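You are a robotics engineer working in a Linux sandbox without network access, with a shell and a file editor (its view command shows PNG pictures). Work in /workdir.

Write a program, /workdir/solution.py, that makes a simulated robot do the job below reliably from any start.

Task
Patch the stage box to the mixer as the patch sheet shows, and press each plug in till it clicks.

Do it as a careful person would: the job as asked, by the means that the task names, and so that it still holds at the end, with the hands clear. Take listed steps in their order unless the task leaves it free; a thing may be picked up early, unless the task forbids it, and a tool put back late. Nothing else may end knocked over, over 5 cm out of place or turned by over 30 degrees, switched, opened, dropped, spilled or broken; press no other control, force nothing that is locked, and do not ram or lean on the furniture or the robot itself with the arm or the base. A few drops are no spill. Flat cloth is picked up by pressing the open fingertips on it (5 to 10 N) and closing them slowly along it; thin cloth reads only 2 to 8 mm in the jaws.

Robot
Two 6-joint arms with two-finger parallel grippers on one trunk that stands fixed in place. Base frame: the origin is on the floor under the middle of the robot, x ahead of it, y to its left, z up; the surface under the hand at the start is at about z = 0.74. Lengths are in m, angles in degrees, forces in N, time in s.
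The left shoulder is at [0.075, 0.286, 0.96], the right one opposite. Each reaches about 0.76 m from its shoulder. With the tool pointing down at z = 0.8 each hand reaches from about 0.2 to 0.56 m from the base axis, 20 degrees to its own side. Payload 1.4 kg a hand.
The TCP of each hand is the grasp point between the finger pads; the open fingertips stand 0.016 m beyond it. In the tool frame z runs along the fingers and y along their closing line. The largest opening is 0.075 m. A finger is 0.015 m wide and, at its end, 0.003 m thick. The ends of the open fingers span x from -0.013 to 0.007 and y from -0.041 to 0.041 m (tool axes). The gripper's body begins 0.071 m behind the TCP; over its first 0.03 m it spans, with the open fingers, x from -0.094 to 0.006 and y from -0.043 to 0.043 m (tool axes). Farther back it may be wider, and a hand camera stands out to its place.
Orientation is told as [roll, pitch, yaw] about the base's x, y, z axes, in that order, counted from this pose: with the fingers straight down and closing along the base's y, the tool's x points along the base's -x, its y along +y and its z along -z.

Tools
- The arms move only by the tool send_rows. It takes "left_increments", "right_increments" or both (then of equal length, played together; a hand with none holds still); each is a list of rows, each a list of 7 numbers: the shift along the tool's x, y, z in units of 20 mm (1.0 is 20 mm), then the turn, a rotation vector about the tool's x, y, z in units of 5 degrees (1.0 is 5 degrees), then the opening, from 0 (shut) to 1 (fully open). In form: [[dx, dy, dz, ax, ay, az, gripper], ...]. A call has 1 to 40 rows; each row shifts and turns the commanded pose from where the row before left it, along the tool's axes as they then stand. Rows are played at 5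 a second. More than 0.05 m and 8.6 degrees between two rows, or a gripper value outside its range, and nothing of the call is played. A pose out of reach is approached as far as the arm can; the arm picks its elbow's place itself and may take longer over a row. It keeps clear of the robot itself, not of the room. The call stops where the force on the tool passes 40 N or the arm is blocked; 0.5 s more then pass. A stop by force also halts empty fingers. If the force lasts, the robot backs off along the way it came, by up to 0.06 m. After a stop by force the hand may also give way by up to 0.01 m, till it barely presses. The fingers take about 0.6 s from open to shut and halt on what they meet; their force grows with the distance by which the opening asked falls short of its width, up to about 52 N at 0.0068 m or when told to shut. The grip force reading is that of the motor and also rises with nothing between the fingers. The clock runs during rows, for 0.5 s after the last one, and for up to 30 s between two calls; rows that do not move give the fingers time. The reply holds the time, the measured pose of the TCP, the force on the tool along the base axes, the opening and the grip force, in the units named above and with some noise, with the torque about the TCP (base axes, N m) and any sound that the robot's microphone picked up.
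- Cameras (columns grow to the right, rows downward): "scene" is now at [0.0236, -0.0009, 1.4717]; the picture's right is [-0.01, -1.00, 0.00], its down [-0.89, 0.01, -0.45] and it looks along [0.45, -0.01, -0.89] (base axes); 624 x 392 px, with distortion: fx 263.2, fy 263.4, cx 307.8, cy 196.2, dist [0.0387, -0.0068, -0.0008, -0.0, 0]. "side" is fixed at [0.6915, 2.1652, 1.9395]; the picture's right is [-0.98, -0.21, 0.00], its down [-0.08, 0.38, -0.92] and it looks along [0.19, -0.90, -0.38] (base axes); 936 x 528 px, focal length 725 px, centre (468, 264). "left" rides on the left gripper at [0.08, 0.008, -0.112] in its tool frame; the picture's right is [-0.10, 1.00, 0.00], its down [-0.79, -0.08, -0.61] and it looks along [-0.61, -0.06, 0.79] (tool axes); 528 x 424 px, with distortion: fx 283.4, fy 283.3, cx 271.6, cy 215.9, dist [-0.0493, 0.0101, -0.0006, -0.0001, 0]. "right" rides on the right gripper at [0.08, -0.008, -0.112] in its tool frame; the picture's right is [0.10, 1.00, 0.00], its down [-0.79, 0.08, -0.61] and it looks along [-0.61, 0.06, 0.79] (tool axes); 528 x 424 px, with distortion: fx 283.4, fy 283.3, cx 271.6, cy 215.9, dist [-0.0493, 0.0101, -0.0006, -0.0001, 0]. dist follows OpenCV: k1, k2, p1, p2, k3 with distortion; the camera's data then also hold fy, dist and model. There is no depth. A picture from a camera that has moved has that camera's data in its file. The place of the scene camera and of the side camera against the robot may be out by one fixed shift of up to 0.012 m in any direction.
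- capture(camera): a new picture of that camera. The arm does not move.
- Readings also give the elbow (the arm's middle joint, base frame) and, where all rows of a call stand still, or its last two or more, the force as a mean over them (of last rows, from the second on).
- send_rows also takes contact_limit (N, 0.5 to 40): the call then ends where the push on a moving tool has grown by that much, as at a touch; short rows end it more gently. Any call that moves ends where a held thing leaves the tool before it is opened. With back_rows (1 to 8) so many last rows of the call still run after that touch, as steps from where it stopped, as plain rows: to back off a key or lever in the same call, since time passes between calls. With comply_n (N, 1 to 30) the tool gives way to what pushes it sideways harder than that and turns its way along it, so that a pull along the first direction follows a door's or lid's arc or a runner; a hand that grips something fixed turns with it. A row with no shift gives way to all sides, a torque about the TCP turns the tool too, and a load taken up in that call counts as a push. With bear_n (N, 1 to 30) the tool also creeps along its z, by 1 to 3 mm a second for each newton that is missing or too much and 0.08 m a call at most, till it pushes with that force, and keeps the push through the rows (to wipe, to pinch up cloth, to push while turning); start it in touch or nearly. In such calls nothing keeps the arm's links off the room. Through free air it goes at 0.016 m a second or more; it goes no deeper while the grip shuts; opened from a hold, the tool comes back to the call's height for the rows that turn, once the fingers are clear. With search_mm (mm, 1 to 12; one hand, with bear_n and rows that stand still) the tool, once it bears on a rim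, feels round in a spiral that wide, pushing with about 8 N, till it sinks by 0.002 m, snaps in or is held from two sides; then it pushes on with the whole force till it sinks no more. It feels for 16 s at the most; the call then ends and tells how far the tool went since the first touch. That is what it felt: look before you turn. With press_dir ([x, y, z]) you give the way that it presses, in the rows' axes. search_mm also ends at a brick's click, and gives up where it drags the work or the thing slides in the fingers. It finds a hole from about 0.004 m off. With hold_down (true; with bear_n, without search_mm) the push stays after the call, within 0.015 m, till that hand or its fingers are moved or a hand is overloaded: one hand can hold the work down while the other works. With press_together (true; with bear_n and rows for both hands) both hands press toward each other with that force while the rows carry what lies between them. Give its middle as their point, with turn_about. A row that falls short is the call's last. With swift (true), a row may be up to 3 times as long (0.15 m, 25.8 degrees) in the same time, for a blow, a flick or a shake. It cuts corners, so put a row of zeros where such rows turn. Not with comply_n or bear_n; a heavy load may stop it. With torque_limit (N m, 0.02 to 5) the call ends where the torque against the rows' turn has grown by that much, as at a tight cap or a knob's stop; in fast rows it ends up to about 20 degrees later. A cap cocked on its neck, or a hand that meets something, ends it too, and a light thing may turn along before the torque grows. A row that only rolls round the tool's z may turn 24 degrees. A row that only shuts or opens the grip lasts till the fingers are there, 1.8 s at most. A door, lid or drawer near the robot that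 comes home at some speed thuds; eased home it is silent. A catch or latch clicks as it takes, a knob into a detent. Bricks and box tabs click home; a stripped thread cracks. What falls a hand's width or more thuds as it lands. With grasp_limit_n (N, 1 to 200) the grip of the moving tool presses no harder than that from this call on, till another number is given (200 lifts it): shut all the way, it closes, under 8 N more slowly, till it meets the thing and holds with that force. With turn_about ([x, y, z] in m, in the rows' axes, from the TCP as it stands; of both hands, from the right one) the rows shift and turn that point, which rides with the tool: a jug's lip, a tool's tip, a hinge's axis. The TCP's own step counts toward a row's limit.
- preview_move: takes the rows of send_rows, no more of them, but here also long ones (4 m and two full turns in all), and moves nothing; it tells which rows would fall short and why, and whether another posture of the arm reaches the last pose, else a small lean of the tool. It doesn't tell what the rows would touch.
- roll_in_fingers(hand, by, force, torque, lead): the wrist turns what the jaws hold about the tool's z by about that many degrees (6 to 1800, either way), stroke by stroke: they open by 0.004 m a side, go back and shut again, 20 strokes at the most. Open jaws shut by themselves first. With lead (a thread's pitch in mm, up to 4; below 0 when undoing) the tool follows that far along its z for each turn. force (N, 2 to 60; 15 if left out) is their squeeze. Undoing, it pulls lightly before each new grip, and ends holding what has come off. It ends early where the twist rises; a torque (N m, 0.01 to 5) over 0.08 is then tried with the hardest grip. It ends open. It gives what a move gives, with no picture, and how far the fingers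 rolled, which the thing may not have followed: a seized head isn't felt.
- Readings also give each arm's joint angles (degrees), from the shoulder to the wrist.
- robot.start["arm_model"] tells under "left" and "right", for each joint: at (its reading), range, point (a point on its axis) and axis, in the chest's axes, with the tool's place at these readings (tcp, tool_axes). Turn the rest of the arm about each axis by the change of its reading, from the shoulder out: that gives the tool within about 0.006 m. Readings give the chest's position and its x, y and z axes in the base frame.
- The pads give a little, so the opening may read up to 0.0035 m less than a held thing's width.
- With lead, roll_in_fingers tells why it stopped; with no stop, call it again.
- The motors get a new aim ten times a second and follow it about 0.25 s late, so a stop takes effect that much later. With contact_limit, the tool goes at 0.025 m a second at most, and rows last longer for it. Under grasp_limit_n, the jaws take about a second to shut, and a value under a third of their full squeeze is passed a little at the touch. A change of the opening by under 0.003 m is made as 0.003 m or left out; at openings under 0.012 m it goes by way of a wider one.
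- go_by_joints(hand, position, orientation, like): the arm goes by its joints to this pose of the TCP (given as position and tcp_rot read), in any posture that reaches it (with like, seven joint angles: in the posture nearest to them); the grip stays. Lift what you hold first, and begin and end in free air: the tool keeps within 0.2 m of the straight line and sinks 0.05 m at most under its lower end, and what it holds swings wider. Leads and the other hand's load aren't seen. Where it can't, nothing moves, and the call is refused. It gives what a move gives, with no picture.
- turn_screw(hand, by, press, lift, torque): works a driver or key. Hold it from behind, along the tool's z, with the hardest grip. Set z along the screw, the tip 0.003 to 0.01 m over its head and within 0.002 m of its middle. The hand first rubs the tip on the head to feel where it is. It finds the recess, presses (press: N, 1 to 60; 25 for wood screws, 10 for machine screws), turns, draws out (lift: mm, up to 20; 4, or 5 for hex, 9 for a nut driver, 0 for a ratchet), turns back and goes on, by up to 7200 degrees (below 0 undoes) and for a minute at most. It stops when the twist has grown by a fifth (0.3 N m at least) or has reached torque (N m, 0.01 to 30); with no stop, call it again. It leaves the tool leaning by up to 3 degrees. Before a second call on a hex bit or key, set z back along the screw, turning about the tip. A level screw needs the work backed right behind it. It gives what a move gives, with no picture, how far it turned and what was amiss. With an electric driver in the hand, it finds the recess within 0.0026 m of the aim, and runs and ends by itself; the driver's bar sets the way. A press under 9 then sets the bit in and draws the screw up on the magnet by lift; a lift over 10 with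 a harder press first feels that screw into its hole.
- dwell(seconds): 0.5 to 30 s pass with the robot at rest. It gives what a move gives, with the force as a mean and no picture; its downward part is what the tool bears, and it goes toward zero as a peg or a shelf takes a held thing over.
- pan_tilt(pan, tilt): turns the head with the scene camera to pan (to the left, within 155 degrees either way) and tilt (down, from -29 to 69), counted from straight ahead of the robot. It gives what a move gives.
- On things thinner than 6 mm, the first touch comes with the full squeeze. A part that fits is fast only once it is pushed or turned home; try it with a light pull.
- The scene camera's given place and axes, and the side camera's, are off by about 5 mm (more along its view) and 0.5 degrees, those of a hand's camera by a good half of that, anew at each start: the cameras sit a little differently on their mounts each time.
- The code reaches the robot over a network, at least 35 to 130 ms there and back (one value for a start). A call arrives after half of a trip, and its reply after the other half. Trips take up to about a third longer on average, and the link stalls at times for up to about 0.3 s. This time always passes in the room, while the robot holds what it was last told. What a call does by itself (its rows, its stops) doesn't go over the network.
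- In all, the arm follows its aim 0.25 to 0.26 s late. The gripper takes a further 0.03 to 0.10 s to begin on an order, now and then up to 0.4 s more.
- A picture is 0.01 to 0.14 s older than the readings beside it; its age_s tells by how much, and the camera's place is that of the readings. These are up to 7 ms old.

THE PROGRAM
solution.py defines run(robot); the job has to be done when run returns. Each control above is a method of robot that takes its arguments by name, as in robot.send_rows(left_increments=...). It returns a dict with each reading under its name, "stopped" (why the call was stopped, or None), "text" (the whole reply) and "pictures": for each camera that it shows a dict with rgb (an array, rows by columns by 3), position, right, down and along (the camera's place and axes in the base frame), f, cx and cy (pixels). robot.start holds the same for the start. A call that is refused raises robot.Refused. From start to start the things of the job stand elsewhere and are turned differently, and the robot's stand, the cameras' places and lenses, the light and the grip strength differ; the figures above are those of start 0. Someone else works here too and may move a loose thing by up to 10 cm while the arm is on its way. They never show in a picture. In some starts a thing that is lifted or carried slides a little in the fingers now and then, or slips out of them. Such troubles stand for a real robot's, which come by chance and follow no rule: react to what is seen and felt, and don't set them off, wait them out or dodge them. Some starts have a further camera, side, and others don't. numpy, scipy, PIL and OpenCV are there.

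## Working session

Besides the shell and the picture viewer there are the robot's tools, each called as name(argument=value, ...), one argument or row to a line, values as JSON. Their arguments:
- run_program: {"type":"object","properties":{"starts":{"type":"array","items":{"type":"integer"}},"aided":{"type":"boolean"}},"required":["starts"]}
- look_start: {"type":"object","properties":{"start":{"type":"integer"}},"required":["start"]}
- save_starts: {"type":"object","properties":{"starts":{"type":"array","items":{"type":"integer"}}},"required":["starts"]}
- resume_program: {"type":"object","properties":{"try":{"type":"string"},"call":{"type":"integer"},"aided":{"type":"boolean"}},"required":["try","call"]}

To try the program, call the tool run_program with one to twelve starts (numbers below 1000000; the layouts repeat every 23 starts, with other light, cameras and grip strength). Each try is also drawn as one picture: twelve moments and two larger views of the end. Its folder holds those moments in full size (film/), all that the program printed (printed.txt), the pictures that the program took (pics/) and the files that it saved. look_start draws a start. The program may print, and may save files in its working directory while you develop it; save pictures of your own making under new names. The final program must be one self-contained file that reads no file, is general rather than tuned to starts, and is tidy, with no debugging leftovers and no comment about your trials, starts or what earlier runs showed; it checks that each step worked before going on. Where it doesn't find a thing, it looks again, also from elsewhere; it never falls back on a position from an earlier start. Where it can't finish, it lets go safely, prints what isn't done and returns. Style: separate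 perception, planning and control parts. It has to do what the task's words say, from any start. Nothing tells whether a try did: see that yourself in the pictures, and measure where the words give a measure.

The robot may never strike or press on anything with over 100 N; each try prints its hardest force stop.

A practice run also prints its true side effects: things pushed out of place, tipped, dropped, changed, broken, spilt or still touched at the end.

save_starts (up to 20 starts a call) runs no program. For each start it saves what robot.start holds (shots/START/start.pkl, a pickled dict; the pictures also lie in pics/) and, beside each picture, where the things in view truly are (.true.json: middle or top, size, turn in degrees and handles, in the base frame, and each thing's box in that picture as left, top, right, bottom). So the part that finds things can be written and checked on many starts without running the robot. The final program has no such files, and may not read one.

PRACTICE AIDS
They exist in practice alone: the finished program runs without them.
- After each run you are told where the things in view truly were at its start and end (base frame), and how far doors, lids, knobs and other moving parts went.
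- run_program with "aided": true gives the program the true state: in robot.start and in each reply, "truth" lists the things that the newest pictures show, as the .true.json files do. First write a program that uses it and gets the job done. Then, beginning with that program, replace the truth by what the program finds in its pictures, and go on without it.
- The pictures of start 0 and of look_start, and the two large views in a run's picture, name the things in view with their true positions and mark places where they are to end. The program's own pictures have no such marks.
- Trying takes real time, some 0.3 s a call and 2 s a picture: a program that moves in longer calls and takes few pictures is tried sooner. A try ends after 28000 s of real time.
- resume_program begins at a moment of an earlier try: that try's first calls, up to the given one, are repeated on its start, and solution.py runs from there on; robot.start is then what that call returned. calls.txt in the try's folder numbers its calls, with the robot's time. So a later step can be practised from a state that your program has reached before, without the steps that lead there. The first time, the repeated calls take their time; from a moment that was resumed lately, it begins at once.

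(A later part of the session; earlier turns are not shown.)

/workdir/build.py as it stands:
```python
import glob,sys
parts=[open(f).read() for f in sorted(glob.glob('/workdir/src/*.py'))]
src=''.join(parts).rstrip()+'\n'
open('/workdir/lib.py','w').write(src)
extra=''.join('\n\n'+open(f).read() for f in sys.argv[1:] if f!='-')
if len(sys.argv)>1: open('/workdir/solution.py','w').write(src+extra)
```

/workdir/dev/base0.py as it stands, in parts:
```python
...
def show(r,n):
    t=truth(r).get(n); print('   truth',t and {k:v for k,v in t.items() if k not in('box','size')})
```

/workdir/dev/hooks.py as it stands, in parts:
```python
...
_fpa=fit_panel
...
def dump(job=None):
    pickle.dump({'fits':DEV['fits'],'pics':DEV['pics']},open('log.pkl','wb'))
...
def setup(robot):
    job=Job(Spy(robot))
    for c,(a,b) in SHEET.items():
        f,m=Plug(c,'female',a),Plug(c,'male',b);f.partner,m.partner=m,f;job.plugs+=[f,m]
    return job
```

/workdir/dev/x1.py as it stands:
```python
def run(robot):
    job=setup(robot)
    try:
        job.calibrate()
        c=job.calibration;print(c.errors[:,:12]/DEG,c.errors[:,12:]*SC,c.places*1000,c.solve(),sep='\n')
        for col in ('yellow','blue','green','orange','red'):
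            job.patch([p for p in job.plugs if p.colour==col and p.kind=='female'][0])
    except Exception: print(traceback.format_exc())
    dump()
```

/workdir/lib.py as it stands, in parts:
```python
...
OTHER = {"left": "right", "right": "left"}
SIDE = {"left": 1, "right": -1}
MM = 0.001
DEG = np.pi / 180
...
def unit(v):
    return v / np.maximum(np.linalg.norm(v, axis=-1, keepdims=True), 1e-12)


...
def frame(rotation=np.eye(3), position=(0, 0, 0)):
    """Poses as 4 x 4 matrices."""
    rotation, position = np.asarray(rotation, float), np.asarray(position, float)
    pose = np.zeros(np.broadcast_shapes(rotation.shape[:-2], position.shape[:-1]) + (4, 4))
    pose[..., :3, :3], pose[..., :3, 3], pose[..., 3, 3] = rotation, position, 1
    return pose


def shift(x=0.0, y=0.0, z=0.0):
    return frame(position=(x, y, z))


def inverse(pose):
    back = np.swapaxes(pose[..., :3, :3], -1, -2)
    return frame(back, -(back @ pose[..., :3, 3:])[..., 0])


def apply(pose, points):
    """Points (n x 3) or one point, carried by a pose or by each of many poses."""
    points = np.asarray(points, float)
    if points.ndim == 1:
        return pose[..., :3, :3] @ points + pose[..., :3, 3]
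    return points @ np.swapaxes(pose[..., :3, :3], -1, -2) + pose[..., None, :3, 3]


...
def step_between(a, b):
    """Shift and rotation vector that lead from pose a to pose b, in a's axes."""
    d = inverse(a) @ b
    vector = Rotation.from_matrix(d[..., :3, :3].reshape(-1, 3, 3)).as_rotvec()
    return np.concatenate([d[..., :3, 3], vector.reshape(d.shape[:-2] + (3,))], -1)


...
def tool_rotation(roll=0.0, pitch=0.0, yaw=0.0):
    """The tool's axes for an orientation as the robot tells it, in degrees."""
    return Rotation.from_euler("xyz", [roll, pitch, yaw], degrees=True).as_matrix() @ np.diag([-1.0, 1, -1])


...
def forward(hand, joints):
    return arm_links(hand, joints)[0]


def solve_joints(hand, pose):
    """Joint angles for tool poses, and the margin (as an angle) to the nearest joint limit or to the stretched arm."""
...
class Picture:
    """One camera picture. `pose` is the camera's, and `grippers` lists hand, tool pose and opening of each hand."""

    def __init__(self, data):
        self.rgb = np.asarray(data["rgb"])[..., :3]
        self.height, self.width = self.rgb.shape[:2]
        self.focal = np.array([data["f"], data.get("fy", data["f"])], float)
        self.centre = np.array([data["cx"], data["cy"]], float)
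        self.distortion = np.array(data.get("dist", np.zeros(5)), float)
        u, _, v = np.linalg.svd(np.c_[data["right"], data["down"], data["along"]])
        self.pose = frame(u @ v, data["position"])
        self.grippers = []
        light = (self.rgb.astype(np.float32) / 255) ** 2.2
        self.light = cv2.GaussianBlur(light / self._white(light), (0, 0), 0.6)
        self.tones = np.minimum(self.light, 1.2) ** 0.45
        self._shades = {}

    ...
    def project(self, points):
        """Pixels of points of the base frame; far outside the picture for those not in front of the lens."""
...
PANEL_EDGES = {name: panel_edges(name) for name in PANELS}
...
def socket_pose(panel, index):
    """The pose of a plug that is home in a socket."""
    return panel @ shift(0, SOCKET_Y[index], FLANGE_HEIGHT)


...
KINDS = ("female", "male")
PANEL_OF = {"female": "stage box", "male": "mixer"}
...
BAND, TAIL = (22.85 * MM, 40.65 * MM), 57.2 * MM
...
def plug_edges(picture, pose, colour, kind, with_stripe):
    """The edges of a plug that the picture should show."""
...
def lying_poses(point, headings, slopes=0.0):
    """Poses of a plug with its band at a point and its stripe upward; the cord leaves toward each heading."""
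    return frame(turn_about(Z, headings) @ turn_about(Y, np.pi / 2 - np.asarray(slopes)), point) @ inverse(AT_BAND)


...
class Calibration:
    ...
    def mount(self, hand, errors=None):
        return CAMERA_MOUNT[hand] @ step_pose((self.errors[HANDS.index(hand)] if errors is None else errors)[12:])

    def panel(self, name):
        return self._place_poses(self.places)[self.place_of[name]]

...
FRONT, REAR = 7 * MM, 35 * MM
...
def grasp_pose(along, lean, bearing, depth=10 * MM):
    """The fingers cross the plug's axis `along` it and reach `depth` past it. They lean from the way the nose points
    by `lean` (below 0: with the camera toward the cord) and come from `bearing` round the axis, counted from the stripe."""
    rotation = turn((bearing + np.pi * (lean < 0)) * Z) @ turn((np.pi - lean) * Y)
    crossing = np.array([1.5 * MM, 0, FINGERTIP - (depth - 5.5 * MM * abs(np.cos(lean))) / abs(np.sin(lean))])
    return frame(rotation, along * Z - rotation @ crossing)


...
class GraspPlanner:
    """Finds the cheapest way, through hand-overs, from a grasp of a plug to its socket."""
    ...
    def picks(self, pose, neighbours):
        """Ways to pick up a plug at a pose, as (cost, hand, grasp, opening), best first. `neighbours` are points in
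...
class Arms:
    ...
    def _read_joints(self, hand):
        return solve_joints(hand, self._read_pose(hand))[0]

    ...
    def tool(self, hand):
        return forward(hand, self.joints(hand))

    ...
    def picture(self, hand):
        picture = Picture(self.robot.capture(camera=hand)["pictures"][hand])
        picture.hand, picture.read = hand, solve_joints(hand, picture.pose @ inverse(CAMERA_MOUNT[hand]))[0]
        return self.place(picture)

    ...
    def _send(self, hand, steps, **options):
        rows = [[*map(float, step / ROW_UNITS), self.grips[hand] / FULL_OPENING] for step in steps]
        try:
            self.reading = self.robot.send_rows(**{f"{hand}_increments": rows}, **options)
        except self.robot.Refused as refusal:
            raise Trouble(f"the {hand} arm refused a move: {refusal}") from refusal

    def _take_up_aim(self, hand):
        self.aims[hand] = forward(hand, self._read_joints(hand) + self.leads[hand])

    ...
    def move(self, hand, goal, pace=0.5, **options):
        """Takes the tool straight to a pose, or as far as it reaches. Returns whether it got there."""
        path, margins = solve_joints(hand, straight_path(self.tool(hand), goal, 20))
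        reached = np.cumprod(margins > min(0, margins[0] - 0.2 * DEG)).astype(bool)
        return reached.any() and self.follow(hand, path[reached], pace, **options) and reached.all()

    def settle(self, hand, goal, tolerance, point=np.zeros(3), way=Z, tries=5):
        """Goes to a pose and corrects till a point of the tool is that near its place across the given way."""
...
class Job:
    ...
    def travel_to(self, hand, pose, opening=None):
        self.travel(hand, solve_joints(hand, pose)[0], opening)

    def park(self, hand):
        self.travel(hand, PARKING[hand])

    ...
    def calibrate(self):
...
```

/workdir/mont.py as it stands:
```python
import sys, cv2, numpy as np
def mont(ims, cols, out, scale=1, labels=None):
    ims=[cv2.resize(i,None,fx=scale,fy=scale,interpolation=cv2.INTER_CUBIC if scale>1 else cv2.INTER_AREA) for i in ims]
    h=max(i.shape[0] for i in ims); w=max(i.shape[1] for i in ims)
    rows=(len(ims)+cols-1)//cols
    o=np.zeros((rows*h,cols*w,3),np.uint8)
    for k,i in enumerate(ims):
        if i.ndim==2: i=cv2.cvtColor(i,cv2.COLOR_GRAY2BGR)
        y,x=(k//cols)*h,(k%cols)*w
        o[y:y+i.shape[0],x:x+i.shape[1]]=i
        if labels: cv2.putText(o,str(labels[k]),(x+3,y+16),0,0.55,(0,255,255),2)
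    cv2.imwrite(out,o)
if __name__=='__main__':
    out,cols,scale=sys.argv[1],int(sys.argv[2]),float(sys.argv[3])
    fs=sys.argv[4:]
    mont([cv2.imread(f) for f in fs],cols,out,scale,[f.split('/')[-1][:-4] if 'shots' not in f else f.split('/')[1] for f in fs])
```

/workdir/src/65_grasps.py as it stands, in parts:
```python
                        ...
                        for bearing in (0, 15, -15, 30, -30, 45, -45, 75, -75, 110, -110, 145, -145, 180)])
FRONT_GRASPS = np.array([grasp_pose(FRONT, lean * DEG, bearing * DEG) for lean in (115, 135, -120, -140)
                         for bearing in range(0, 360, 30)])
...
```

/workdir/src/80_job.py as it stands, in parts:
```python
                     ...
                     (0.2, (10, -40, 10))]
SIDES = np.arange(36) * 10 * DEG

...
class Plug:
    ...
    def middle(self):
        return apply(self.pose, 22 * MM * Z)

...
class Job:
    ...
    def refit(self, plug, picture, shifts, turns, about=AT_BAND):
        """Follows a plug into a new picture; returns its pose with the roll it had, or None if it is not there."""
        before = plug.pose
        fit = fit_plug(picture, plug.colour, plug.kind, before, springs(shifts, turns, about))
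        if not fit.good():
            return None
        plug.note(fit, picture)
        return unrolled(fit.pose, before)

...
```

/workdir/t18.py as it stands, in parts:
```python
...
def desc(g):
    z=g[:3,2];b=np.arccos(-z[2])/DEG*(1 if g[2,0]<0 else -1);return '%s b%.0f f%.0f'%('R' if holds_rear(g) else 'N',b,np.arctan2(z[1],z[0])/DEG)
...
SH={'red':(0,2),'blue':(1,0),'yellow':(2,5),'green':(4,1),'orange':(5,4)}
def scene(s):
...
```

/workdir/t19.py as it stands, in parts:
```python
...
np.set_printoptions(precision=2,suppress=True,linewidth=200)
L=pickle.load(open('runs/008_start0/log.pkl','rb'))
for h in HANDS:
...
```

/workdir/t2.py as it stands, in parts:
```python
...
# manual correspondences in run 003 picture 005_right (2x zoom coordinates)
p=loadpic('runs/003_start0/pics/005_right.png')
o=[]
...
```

```bash
cd /workdir; cat > show.py <<'EOF'
"""python3 show.py RUN pics... [-s scale] [-c cols] [-z (crop round the fit)] [-r raw]"""
from lib import *
import pickle,sys,glob,json
from mont import mont
def load(run):
    d=glob.glob(f'runs/{int(run):03d}_start*')[0] if str(run).isdigit() else glob.glob(f'runs/{run}*')[0]
    L=pickle.load(open(d+'/log.pkl','rb'))
    files=sorted((f for f in glob.glob(d+'/pics/*.png') if not f.split('/')[-1].startswith('000')),key=lambda f:int(f.split('/')[-1].split('_')[0]))
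    files=[f for f in files if f.endswith(('left.png','right.png'))]
    def pic(n):
        f=files[n-1];j=json.load(open(f[:-4]+'.json'));m=L['pics'][n]
        p=Picture(dict(rgb=cv2.imread(f)[...,::-1],f=m['focal'][0],fy=m['focal'][1],cx=m['centre'][0],cy=m['centre'][1],dist=m['distortion'],right=X,down=Y,along=Z,position=np.zeros(3)))
        p.pose,p.grippers,p.hand,p.read,p.n=m['pose'],m['grippers'],m['hand'],m['read'],n;p.tool=p.grippers[0][1]
        return p
    return L,pic,d
def dots(im,px,sc,col):
    for q in px: cv2.circle(im,tuple(int(round(x)) for x in np.clip((q+.5)*sc-.5,-50,5000)),1,col,-1)
if __name__=='__main__':
    a=sys.argv[2:];opt=lambda k,d:float(a.pop(a.index(k)+1)) if k in a else d
    sc=opt('-s',1.5);cols=int(opt('-c',2));zoom='-z' in a;raw='-r' in a
    ns=[]
    for x in a:
        if x[0]!='-': ns+=list(range(int(x.split(':')[0]),int(x.split(':')[-1])+1))
    L,pic,d=load(sys.argv[1]);ims=[]
    for n in ns:
        p=pic(n);im=cv2.resize(np.ascontiguousarray(p.rgb[...,::-1]),None,fx=sc,fy=sc,interpolation=cv2.INTER_CUBIC);c=np.array([264,150])
        for f in L['fits']:
            if f[1]!=n: continue
            p.pose=f[2]
            if f[0]=='plug':
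                if not raw: dots(im,p.project(apply(f[5],plug_edges(p,f[5],f[3],f[4],f[6])[:,:3])),sc,(255,0,255))
                if f[7] is not None:
                    c=p.project(apply(f[7],20*MM*Z))
                    if not raw: dots(im,p.project(apply(f[7],np.linspace(-.011,.057,8)[:,None]*Z)),sc,(0,255,255))
            elif not raw: dots(im,p.project(apply(f[4],PANEL_EDGES[f[3]][:,:3])),sc,(0,255,0))
        if zoom:
            x,y=(np.clip(c,(110,110),(418,314))*sc).astype(int);r=int(110*sc);im=im[y-r:y+r,x-r:x+r]
        ims.append(im)
    mont(ims,cols,'v/a.png',1,[f'{n} {L["pics"][n]["hand"]}' for n in ns])
EOF
python3 show.py 10 16:20 -c 3 -s 1.2
```

```text
(no output)
```

View /workdir/v/a.png

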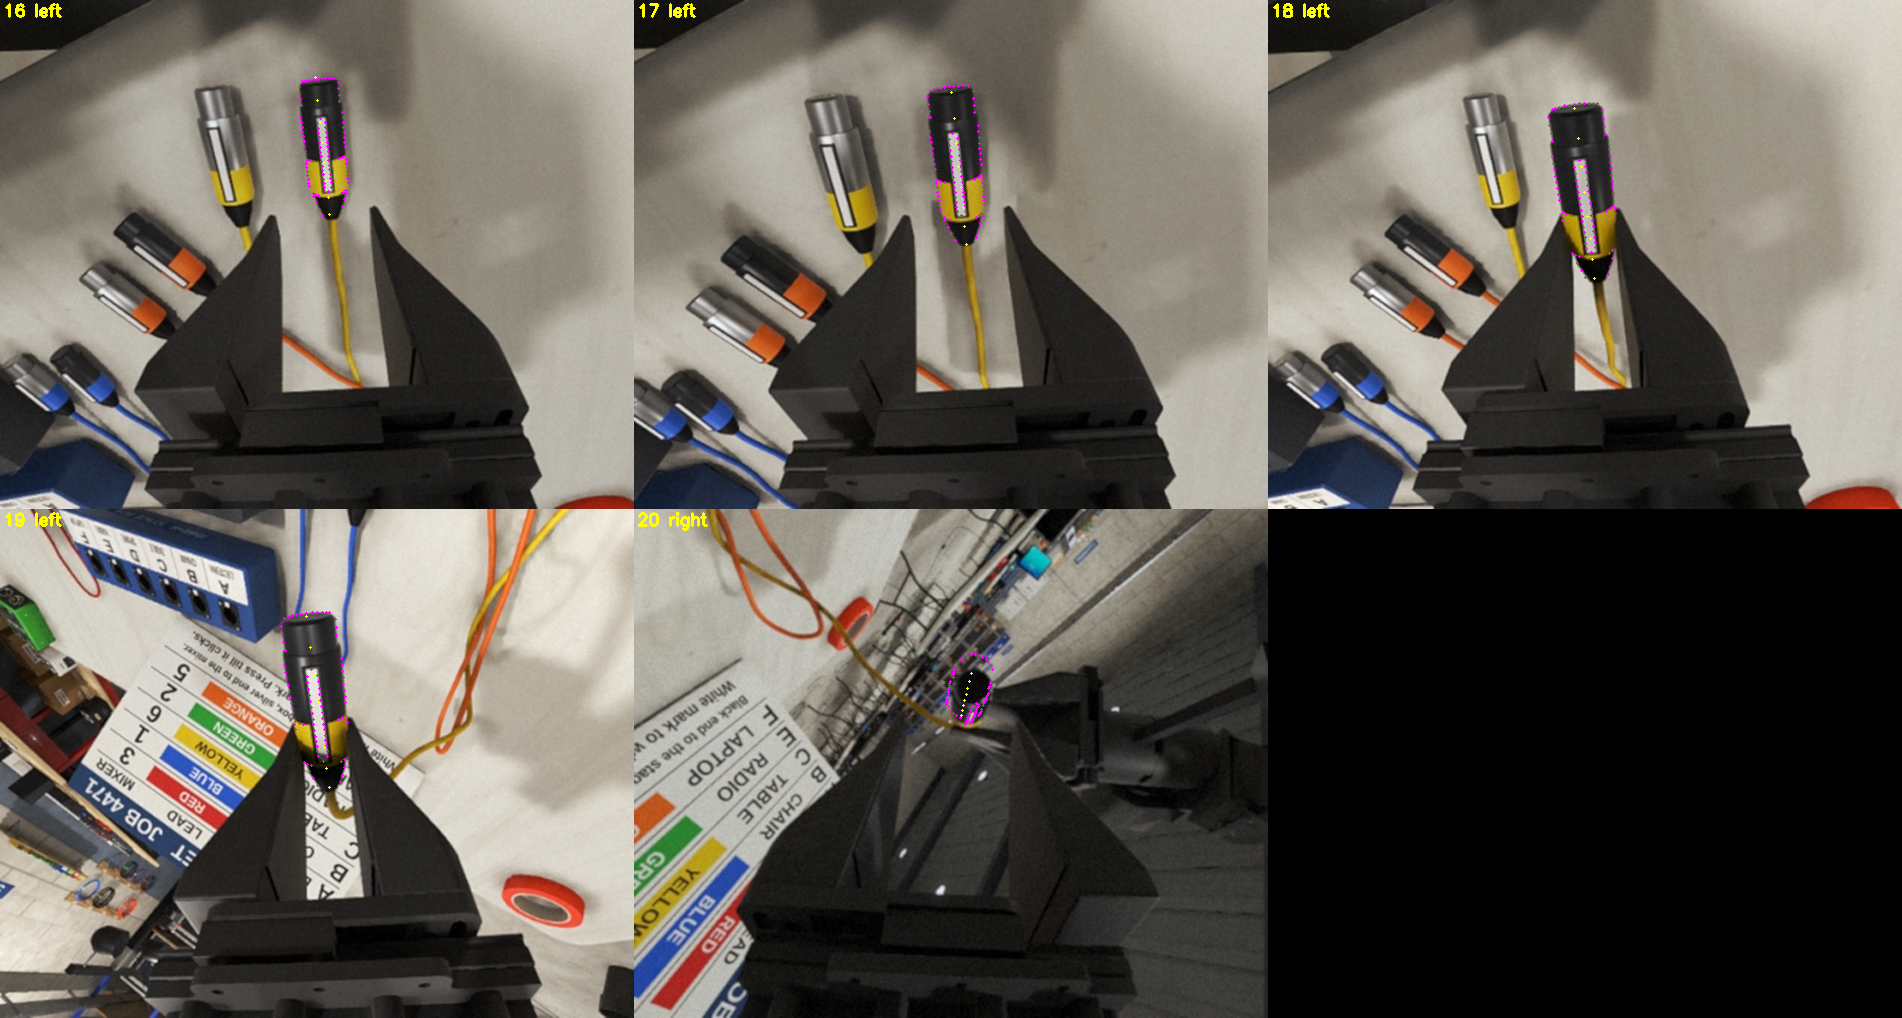

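```bash
cd /workdir; cat > t20.py <<'EOF'
import lib,sys,time
from t18 import *
def test(leans,starts):
    lib.FRONT_GRASPS=np.array([grasp_pose(FRONT, lean * DEG, bearing * DEG) for lean in leans for bearing in range(0, 360, 30)])
    GraspPlanner.known_gaps.clear();out=[]
    for s in starts:
        TT,cal,room=scene(s)
        for col in SH:
            for ki,k in enumerate(KINDS):
                c=np.array(TT[f'{col} {k} plug']['centre']);o=np.array(TT[f'{col} {KINDS[1-ki]} plug']['centre']);d=(c-o)*np.sign(c[1]-o[1])
                T=lying_poses(c,np.arctan2(-d[0],d[1]))@shift(z=.009)
                so=socket_pose(cal.panel(PANEL_OF[k]),SH[col][ki]);leash=o+[.03,0,0] if ki==0 else apply(socket_pose(cal.panel('stage box'),SH[col][0]),TAIL*Z)
                P=GraspPlanner(room,so,leash,ki==1);ops=P.picks(T,np.zeros((0,3)))
                out.append('%.1f %s'%(ops[0][0],desc(ops[0][2])) if ops else 'none')
    print(leans,' | '.join(out))
for leans in ((115,135,-120,-140),(-100,-120,-140),(90,100,-100,-120,-140)):
    test(leans,(0,7))
EOF
python3 t20.py
```

```text
278 56
(115, 135, -120, -140) 2.2 N b125 f0 | 1.4 N b125 f0 | 1.4 N b125 f0 | 1.9 N b114 f0 | 2.9 R b85 f0 | 3.5 R b85 f0 | 3.1 R b60 f0 | 2.5 R b85 f0 | 3.0 N b102 f15 | 2.1 N b102 f0 | 2.6 N b135 f0 | 1.5 N b125 f0 | 1.4 N b125 f0 | 2.3 N b125 f-15 | 2.2 N b102 f0 | 2.1 N b102 f0 | 2.8 R b85 f0 | 1.8 N b114 f0 | 1.4 N b125 f0 | 1.4 N b125 f0
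(-100, -120, -140) 2.2 N b125 f0 | 1.4 N b125 f0 | 1.4 N b125 f0 | 1.9 N b114 f0 | 3.3 R b85 f0 | 3.9 R b85 f0 | 3.6 R b72 f0 | 3.0 R b72 f0 | 3.0 N b102 f15 | 2.1 N b102 f0 | 2.6 N b135 f0 | 1.5 N b125 f0 | 1.4 N b125 f0 | 2.3 N b125 f-15 | 2.2 N b102 f0 | 2.1 N b102 f0 | 3.1 R b85 f0 | 1.8 N b114 f0 | 1.4 N b125 f0 | 1.4 N b125 f0
(90, 100, -100, -120, -140) 2.2 N b125 f0 | 1.4 N b125 f0 | 1.4 N b125 f0 | 1.9 N b114 f0 | 3.3 R b85 f0 | 3.9 R b85 f0 | 3.6 R b72 f0 | 3.0 R b72 f0 | 3.0 N b102 f15 | 2.1 N b102 f0 | 2.6 N b135 f0 | 1.5 N b125 f0 | 1.4 N b125 f0 | 2.3 N b125 f-15 | 2.2 N b102 f0 | 2.1 N b102 f0 | 3.1 R b85 f0 | 1.8 N b114 f0 | 1.4 N b125 f0 | 1.4 N b125 f0
```

```bash
cd /workdir; python3 - <<'EOF'
s=open('src/65_grasps.py').read()
s=s.replace("for lean in (115, 135, -120, -140)","for lean in (-100, -120, -140)")
open('src/65_grasps.py','w').write(s)
s=open('src/80_job.py').read()
s=s.replace('''        before = plug.pose
''','''        before = plug.pose
        if abs(unit(picture.pose[:3, 3] - plug.middle()) @ before[:3, 2]) > np.cos(END_ON):
            return before
''')
s=s.replace("SIDES = np","END_ON = 22 * DEG\nSIDES = np")
open('src/80_job.py','w').write(s)
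EOF
python3 build.py dev/hooks.py dev/x1.py
```

```text
(no output)
```

run_program(
  starts=[0],
  aided=true,
)

```text
start 0: the program ran to its end; ended at 177 s after 84 calls; force stops 0; side effects: patch yellow lead female is still touched; picture: runs/011_start0/film.png
truly, at the start (base frame, m): red lead middle [0.552, -0.407, 0.744]; red female plug middle [0.408, -0.423, 0.75], turned 101.0 degrees; red male plug middle [0.421, -0.471, 0.75], turned -52.0 degrees; blue lead middle [0.509, 0.07, 0.744]; blue female plug middle [0.367, 0.098, 0.75], turned -86.0 degrees; blue male plug middle [0.365, 0.048, 0.75], turned 72.0 degrees; yellow lead middle [0.391, 0.282, 0.745]; yellow female plug middle [0.259, 0.342, 0.75], turned -106.0 degrees; yellow male plug middle [0.246, 0.293, 0.75], turned -107.0 degrees; green lead middle [0.391, -0.358, 0.744]; green female plug middle [0.254, -0.309, 0.75], turned -94.0 degrees; green male plug middle [0.244, -0.358, 0.75], turned -83.0 degrees; orange lead middle [0.431, 0.263, 0.748]; orange female plug middle [0.288, 0.232, 0.75], turned 8.0 degrees; orange male plug middle [0.311, 0.185, 0.75], turned -71.0 degrees; six channel mixer middle [0.329, -0.131, 0.77], turned -87.0 degrees
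truly, at the end (base frame, m): red lead middle [0.552, -0.407, 0.744]; red female plug middle [0.408, -0.423, 0.75], turned 101.0 degrees; red male plug middle [0.421, -0.471, 0.75], turned -52.0 degrees; blue lead middle [0.509, 0.07, 0.744]; blue female plug middle [0.367, 0.098, 0.75], turned -87.0 degrees; blue male plug middle [0.365, 0.048, 0.75], turned 72.0 degrees; yellow lead middle [0.489, 0.03, 0.825]; yellow female plug middle [0.522, -0.106, 0.827], turned 6.0 degrees; yellow male plug middle [0.328, 0.183, 0.75], turned -134.0 degrees; green lead middle [0.391, -0.358, 0.744]; green female plug middle [0.254, -0.309, 0.75], turned -94.0 degrees; green male plug middle [0.244, -0.358, 0.75], turned -83.0 degrees; orange lead middle [0.442, 0.089, 0.764]; orange female plug middle [0.31, 0.164, 0.751], turned -115.0 degrees; orange male plug middle [0.325, 0.138, 0.75], turned -98.0 degrees; stage box middle [0.498, -0.125, 0.766], turned -86.0 degrees
male share 0.73 n57 sc3.3 fr0.14 st1 [ 0.8 -1.4  0.8 -0.7 -0.1  1.1] 
 study_grasp right N5 b-138 f-55 w18.3
 pic24 left fit yellow female share 0.88 n71 sc3.9 fr0.17 st1 [ 5.9  0.1  6.7 -4.2 -1.5  5.5] 
 settle [ 1.1  0.8  1.2  0.3 -0.  -0.2]
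 pic25 left fit yellow female share 0.83 n67 sc3.9 fr0.15 st1 [-0.7 -0.5 -0.1 -0.4 -0.4  0.2] 
 settle [-0.7  0.6 -1.3 -0.  -0.  -0.3]
 pic26 left fit yellow female share 0.90 n71 sc3.7 fr0.20 st1 [ 0.3  0.1  0.  -0.  -0.  -0.5] 
 study_grasp left R36 b45 f-20 w18.4
> insert yellow female plug call72 t154 cpu46
 pic27 left fit yellow female share 0.86 n68 sc3.3 fr0.37 st1 [-1.5  0.2  0.   0.2  1.7 -0.4] 
 study_grasp left R36 b47 f-19 w18.4
 pic27 stage box share 0.93 n163 [-0.9  2.4 -1.6  0.4  0.1  0.3]
 sight_socket tip [-3.3  1.3 23.1] tilt [ 0.5  2.3 -0.7]
 settle [ 0.4 -0.2  0.2 -0.2  0.   0.1]
 pic28 left fit yellow female share 0.86 n68 sc3.3 fr0.35 st1 [ 0.9 -0.4  0.3 -0.8 -1.8  0. ] 
 study_grasp left R36 b45 f-19 w18.4
 pic28 stage box share 0.92 n170 [-0.9  2.2 -0.7  0.3 -0.   0.3]
 sight_socket tip [ 1.1 -0.2 10.7] tilt [-0.4 -1.7 -0. ]
 settle [1.1 0.4 1.  0.  0.1 0.3]
 pic29 left fit yellow female share 0.80 n63 sc3.3 fr0.33 st1 [-1.   0.5 -0.2  0.8  1.8  0.1] 
 study_grasp left R36 b47 f-19 w18.4
 pic29 stage box share 0.91 n187 [ 0.8  4.5 -2.3  0.5  0.1  0.6]
 sight_socket tip [-3.  -1.1  4. ] tilt [ 0.9  1.7 -0.5]
 #83 left {'bear_n': 25, 'search_mm': 4} t177 F [ 0.9 -0.9  6.8] w 0.0184   ['the left tool went since the first touch: [0.0109, -0.0021, -0.0009]']
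 pic30 left fit yellow female share 0.86 n68 sc3.6 fr0.39 st1 [-11.2   4.    2.4   6.8  18.    1.5] 
 study_grasp left R37 b66 f-21 w18.4
 pic30 stage box share 0.18 n36 [ 8.7  1.  -3.3  0.1 -2.2 -0.5]
Traceback (most recent call last):
  File "solution.py", line 1737, in run
    job.patch([p for p in job.plugs if p.colour==col and p.kind=='female'][0])
    ~~~~~~~~~^^^^^^^^^^^^^^^^^^^^^^^^^^^^^^^^^^^^^^^^^^^^^^^^^^^^^^^^^^^^^^^^^
  File "solution.py", line 1647, in patch
    return self.insert(plug)
           ~~~~~~~~~~~^^^^^^
  File "solution.py", line 1678, in g
    try: r=f(self,*a,**k)
           ~^^^^^^^^^^^^^
  File "solution.py", line 1634, in insert
    socket = self.sight_socket(plug)
  File "solution.py", line 1678, in g
    try: r=f(self,*a,**k)
           ~^^^^^^^^^^^^^
  File "solution.py", line 1621, in sight_socket
    raise Trouble(f"the {plug.panel} is not where it was")
<run_path>.Trouble: the stage box is not where it was
```

```bash
cd /workdir; sed -n 12,32p runs/011_start0/printed.txt | cut -c1-200; python3 show.py 11 19:30 -c 4 -s 2 -z
```

```text
  scan pic13 
  scan pic14 of[272 231 751]e16 om[296 185 751]e15 yf[245 342 751]e14 ym[233 293 749]e13 bf[348  97 751]e19
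  scan pic15 of[273 229 751]e15 om[296 182 751]e15 yf[246 340 753]e13 ym[234 291 752]e13
 picks ['3.2 left R36 b85 f-1 o38', '3.3 left R37 b72 f-1 o38']
 pic16 left fit yellow female share 1.00 n90 sc4.0 fr0.22 st1 [ 0.5  0.3  1.6 -0.  -0.6 -0.1] 
 settle [ 0.9 -1.2 -2.1 -0.2 -0.  -0.1]
 pic17 left fit yellow female share 0.99 n89 sc4.0 fr0.24 st1 [ 0.2  0.  -0.6 -0.3  0.6 -0.1] 
 settle [0.3 0.1 0.4 0.1 0.1 0. ]
 pic18 left fit yellow female share 0.98 n76 sc3.9 fr0.27 st1 [-0.4  0.4 -0.3 -0.1 -0.2  0.3] 
 study_grasp left R37 b85 f-0 w18.1
> hand_over yellow female plug call46 t111 cpu41
 next_hand_over N7 b-140 f-60 at [433. 121. 938.] gap 11
 pic19 left fit yellow female share 0.95 n73 sc4.0 fr0.27 st1 [ 0.   0.3 -0.   0.4 -0.1  0.6] 
 study_grasp left R37 b85 f-1 w18.1
 pic20 right fit yellow female share 0.75 n60 sc2.6 fr0.38 st1 [-6.1  1.8 -6.7  2.2  1.4 -6.7] 
 settle [-0.4 -0.2  2.1  0.2 -0.1  0.1]
 pic21 right fit yellow female share 0.71 n57 sc2.6 fr0.37 st1 [-1.5  1.7  0.3  2.   2.2 -1.5] 
 settle [ 0.1  0.9  0.3  0.   0.  -0.1]
 pic22 right fit yellow female share 0.71 n56 sc3.2 fr0.14 st1 [ 1.9 -2.3  1.4 -0.3 -0.8  2.4] 
 study_grasp right N6 b-139 f-53 w18.3
> hand_over yellow female plug call59 t134 cpu44
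```

View /workdir/v/a.png

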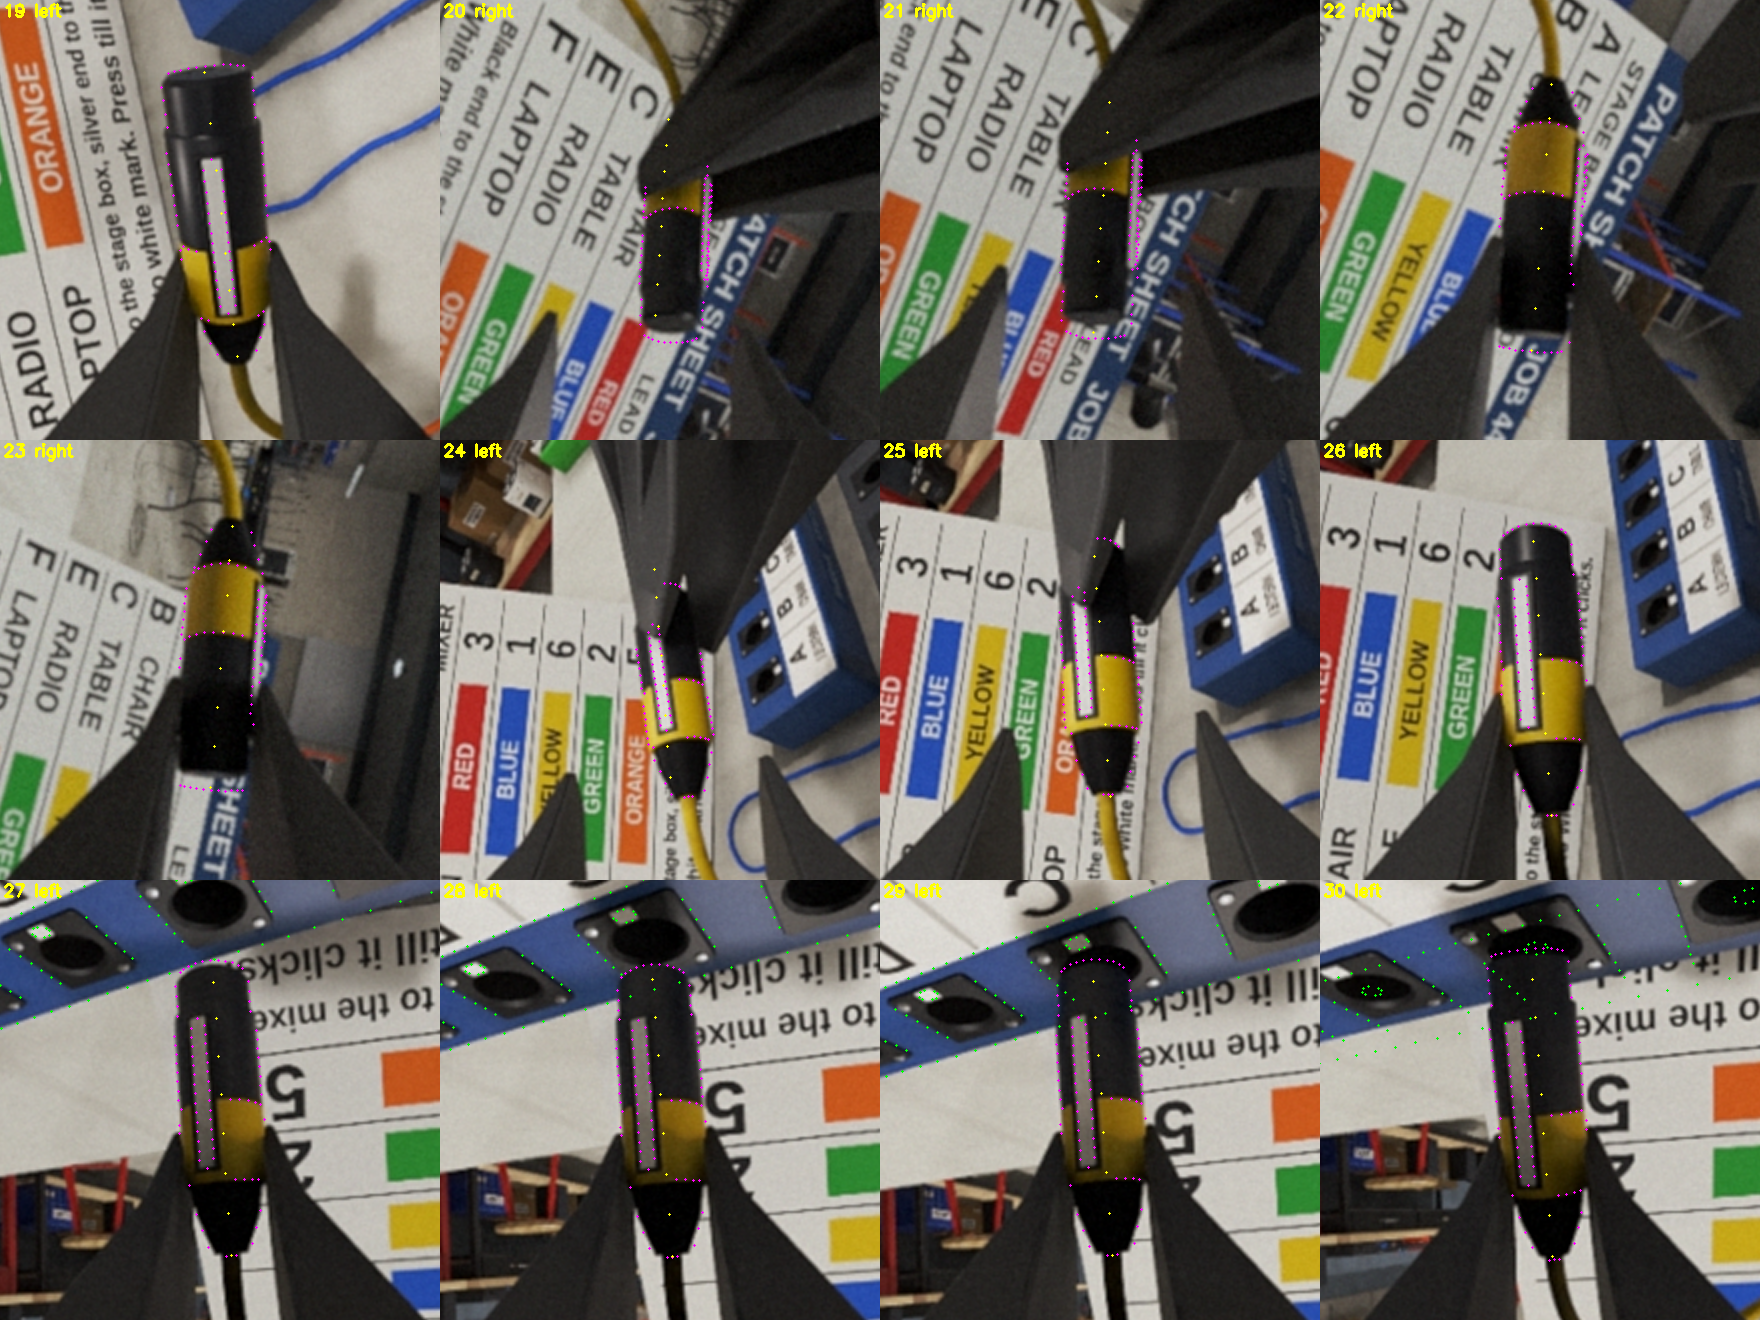

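```bash
cd /workdir; cat > dev/x2.py <<'EOF'
def jac(h,q):
    T=forward(h,q+1e-6*np.eye(7,6,-1));st=step_between(T[0],T[1:])/1e-6;R=T[0,:3,:3]
    return np.r_[R@st[:,:3].T,R@st[:,3:].T]
def run(robot):
    job=setup(robot);A=job.arms;log=[]
    try:
        job.calibrate();c=job.calibration
        for h,pitch,yaw in (('left',-45,0),('left',-15,-25),('right',-35,20)):
            job.park(OTHER[h]);P=c.panel('mixer')
            tip=apply(P,[-0.03,0.022*SIDE[h],0.0]);R=tool_rotation(0,pitch,yaw)
            T=frame(R,tip-R@[0.007,0,0.016])
            job.travel_to(h,shift(z=0.03)@T,0.0);A.settle(h,shift(z=0.003)@T,0.001)
            aim=A.aims[h];q0=solve_joints(h,aim)[0];A.picture(h)
            for d in ([0,0,-5],[0,0,-10],[0,0,-15],[0,0,-20],[-4,0,-20],[-8,0,-20],[-8,4,-20],[-8,-4,-20],[-12,0,-28],[0,0,-10],[0,0,0],[0,0,10]):
                new=shift(*np.array(d)*MM)@forward(h,q0)
                A._send(h,[step_between(aim,new),np.zeros(6),np.zeros(6),np.zeros(6)]);aim=new
                r=A.reading;qr=A._read_joints(h);qa=solve_joints(h,aim)[0];W=np.r_[r[h+'_contact_force'],r[h+'_ft_torque']]
                tau=jac(h,qr).T@W
                p=A.picture(h);f=_fpa(p,'mixer',P,0.004,3*DEG)
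                cam=P@inverse(f.pose)@p.pose
                log.append((h,qa,qr,W,tau,cam@inverse(c.mount(h)),A.tool(h)))
                print(h,d,'moved',(A.tool(h)[:3,3]-T[:3,3])*1000,'seen',((cam@inverse(c.mount(h)))[:3,3]-T[:3,3])*1000,'%.2f'%f.share,'F',W[:3],'dq',(qr-qa)/DEG,'tau',tau*10)
                if r['stopped']: break
            A._take_up_aim(h);A.move(h,shift(z=0.05)@T)
    except Exception: print(traceback.format_exc())
    pickle.dump(log,open('stiff.pkl','wb'));dump()
EOF
python3 build.py dev/hooks.py dev/x2.py
```

```text
(no output)
```

run_program(
  starts=[0],
  aided=true,
)

```text
start 0: the program ran to its end; ended at 140 s after 116 calls; force stops 0; side effects: none; picture: runs/012_start0/film.png
truly, at the start (base frame, m): red lead middle [0.552, -0.407, 0.744]; red female plug middle [0.408, -0.423, 0.75], turned 101.0 degrees; red male plug middle [0.421, -0.471, 0.75], turned -52.0 degrees; blue lead middle [0.509, 0.07, 0.744]; blue female plug middle [0.367, 0.098, 0.75], turned -86.0 degrees; blue male plug middle [0.365, 0.048, 0.75], turned 72.0 degrees; yellow lead middle [0.391, 0.282, 0.745]; yellow female plug middle [0.259, 0.342, 0.75], turned -106.0 degrees; yellow male plug middle [0.246, 0.293, 0.75], turned -107.0 degrees; green lead middle [0.391, -0.358, 0.744]; green female plug middle [0.254, -0.309, 0.75], turned -94.0 degrees; green male plug middle [0.244, -0.358, 0.75], turned -83.0 degrees; orange lead middle [0.431, 0.263, 0.748]; orange female plug middle [0.288, 0.232, 0.75], turned 8.0 degrees; orange male plug middle [0.311, 0.185, 0.75], turned -71.0 degrees; six channel mixer middle [0.329, -0.131, 0.77], turned -87.0 degrees
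truly, at the end (base frame, m): red lead middle [0.552, -0.407, 0.744]; red female plug middle [0.408, -0.423, 0.75], turned 101.0 degrees; red male plug middle [0.421, -0.471, 0.75], turned -52.0 degrees; blue lead middle [0.509, 0.07, 0.744]; blue female plug middle [0.367, 0.098, 0.75], turned -86.0 degrees; blue male plug middle [0.365, 0.048, 0.75], turned 72.0 degrees; yellow lead middle [0.391, 0.282, 0.745]; yellow female plug middle [0.259, 0.342, 0.75], turned -106.0 degrees; yellow male plug middle [0.246, 0.293, 0.75], turned -107.0 degrees; green lead middle [0.391, -0.358, 0.744]; green female plug middle [0.254, -0.309, 0.75], turned -94.0 degrees; green male plug middle [0.244, -0.358, 0.75], turned -83.0 degrees; orange lead middle [0.431, 0.263, 0.748]; orange female plug middle [0.288, 0.232, 0.75], turned 8.0 degrees; orange male plug middle [0.311, 0.185, 0.75], turned -71.0 degrees; six channel mixer middle [0.329, -0.131, 0.77], turned -87.0 degrees
.1  0.8  0.5 -0.7] tau [ -5.1 -36.8 -22.6  -4.7   2.1  -0.6]
left [0, 0, -10] moved [ 1.4 -1.  -1.2] seen [ 1.5 -1.5 -0.5] 0.97 F [-2.4  3.5 -0.8] dq [ 0.1 -0.6 -0.4  0.4  0.5 -0.1] tau [-0.8  9.9 14.1 10.3  0.2 -0.6]
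left [0, 0, 0] moved [ 1.5 -1.   4.6] seen [ 1.5 -1.6  4.9] 0.98 F [-0.2  2.5  0.3] dq [ 0.1 -0.  -0.5  0.1  0.5 -0.1] tau [-6.9  1.   4.7  4.7  3.1 -1. ]
left [0, 0, 10] moved [-0.1  1.3  7.7] seen [-0.4  1.1  7.9] 0.98 F [ 0.   1.1 -0.6] dq [ 0.1  0.5  0.  -0.1  0.6 -0.1] tau [-3.4  4.   4.   2.2  1.6 -0.5]
settle [-0.7  0.3  0.2  0.1 -0.1  0. ]
right [0, 0, -5] moved [3.3 2.2 2. ] seen [4.2 2.3 1.9] 0.83 F [0.2 0.4 0.1] dq [ 0.2 -0.4 -0.4  0.4  0.2  0.2] tau [ 0.9 -1.  -1.9 -1.1 -0.5  0.2]
right [0, 0, -10] moved [ 4.2  2.5 -0.2] seen [ 5.3  2.9 -0.2] 0.83 F [-1.6  0.9  3.2] dq [ 0.2 -0.9 -0.5  0.7  0.3  0.2] tau [ 5.3 -8.2 -4.3 -0.8 -2.4  0.6]
right [0, 0, -15] moved [ 5.7  3.5 -0.7] seen [ 7.   3.7 -0.3] 0.85 F [-2.5 -1.7  6.9] dq [ 0.3 -1.7 -0.6  1.1  0.3  0.3] tau [ -1.4 -16.7  -5.9  -0.3   1.5  -0.7]
right [0, 0, -20] moved [ 7.9  4.5 -1.5] seen [ 9.3  4.8 -0.3] 0.85 F [-5.2 -2.3 11.9] dq [ 0.2 -2.5 -0.6  1.   0.3  0.2] tau [  0.8 -28.8  -8.8  -0.3   0.8  -0.3]
right [-4, 0, -20] moved [ 7.7  5.5 -1.3] seen [ 9.5  5.  -0.4] 0.86 F [-3.5 -2.1 11.6] dq [ 0.2 -2.  -1.1  0.6  0.4  0.1] tau [ -0.8 -30.4 -14.7  -3.8   1.2  -0.6]
right [-8, 0, -20] moved [ 7.3  5.9 -1.2] seen [ 9.3  5.1 -0.4] 0.85 F [-1.1 -1.8  9.5] dq [ 0.1 -1.6 -1.  -0.7  0.8  0. ] tau [ -3.8 -26.1 -17.3  -5.7   2.5  -0.8]
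right [-8, 4, -20] moved [ 7.1  6.3 -1.3] seen [ 9.3  5.3 -0.4] 0.84 F [-4.3 -2.5 10.3] dq [-0.1 -1.9 -0.6 -0.9  1.3 -0.3] tau [ -1.6 -26.2  -8.8  -2.1   2.    0. ]
right [-8, -4, -20] moved [ 7.7  4.1 -1.1] seen [ 9.3  5.  -0.4] 0.83 F [-2.5 -0.3  9.3] dq [ 0.4 -1.5 -1.  -1.1  0.7  0.1] tau [  2.3 -25.2 -15.2  -5.    0.1   0.2]
right [-12, 0, -28] moved [ 7.4  6.6 -1.8] seen [10.   5.7 -0.5] 0.85 F [-4.7 -3.4 14.6] dq [-0.2 -3.  -1.2 -0.4  0.5 -0.5] tau [ -3.1 -37.3 -16.   -4.7   3.1  -1.2]
right [0, 0, -10] moved [ 6.4  3.5 -0.6] seen [ 7.3  4.5 -0.3] 0.86 F [-1.7 -0.3  1.9] dq [ 0.2 -0.7  0.1 -1.2  0.2  0. ] tau [ 1.4 -4.4  0.7  0.7  0.3 -0.2]
right [0, 0, 0] moved [-0.3  0.6  0.5] seen [ 0.4  1.1 -0.2] 0.84 F [-0.1  1.2 -1.1] dq [ 0.3  0.5  0.3 -0.3  0.2  0.1] tau [ 3.7  2.7  1.   0.  -1.4  0.3]
right [0, 0, 10] moved [ 0.2  0.9 11.2] seen [ 0.7  2.  11. ] 0.84 F [-0.4  0.8 -1.3] dq [ 0.2  0.3  0.4 -0.6 -0.1 -0. ] tau [ 2.9  3.6  3.2  0.9 -1.1  0.2]
```

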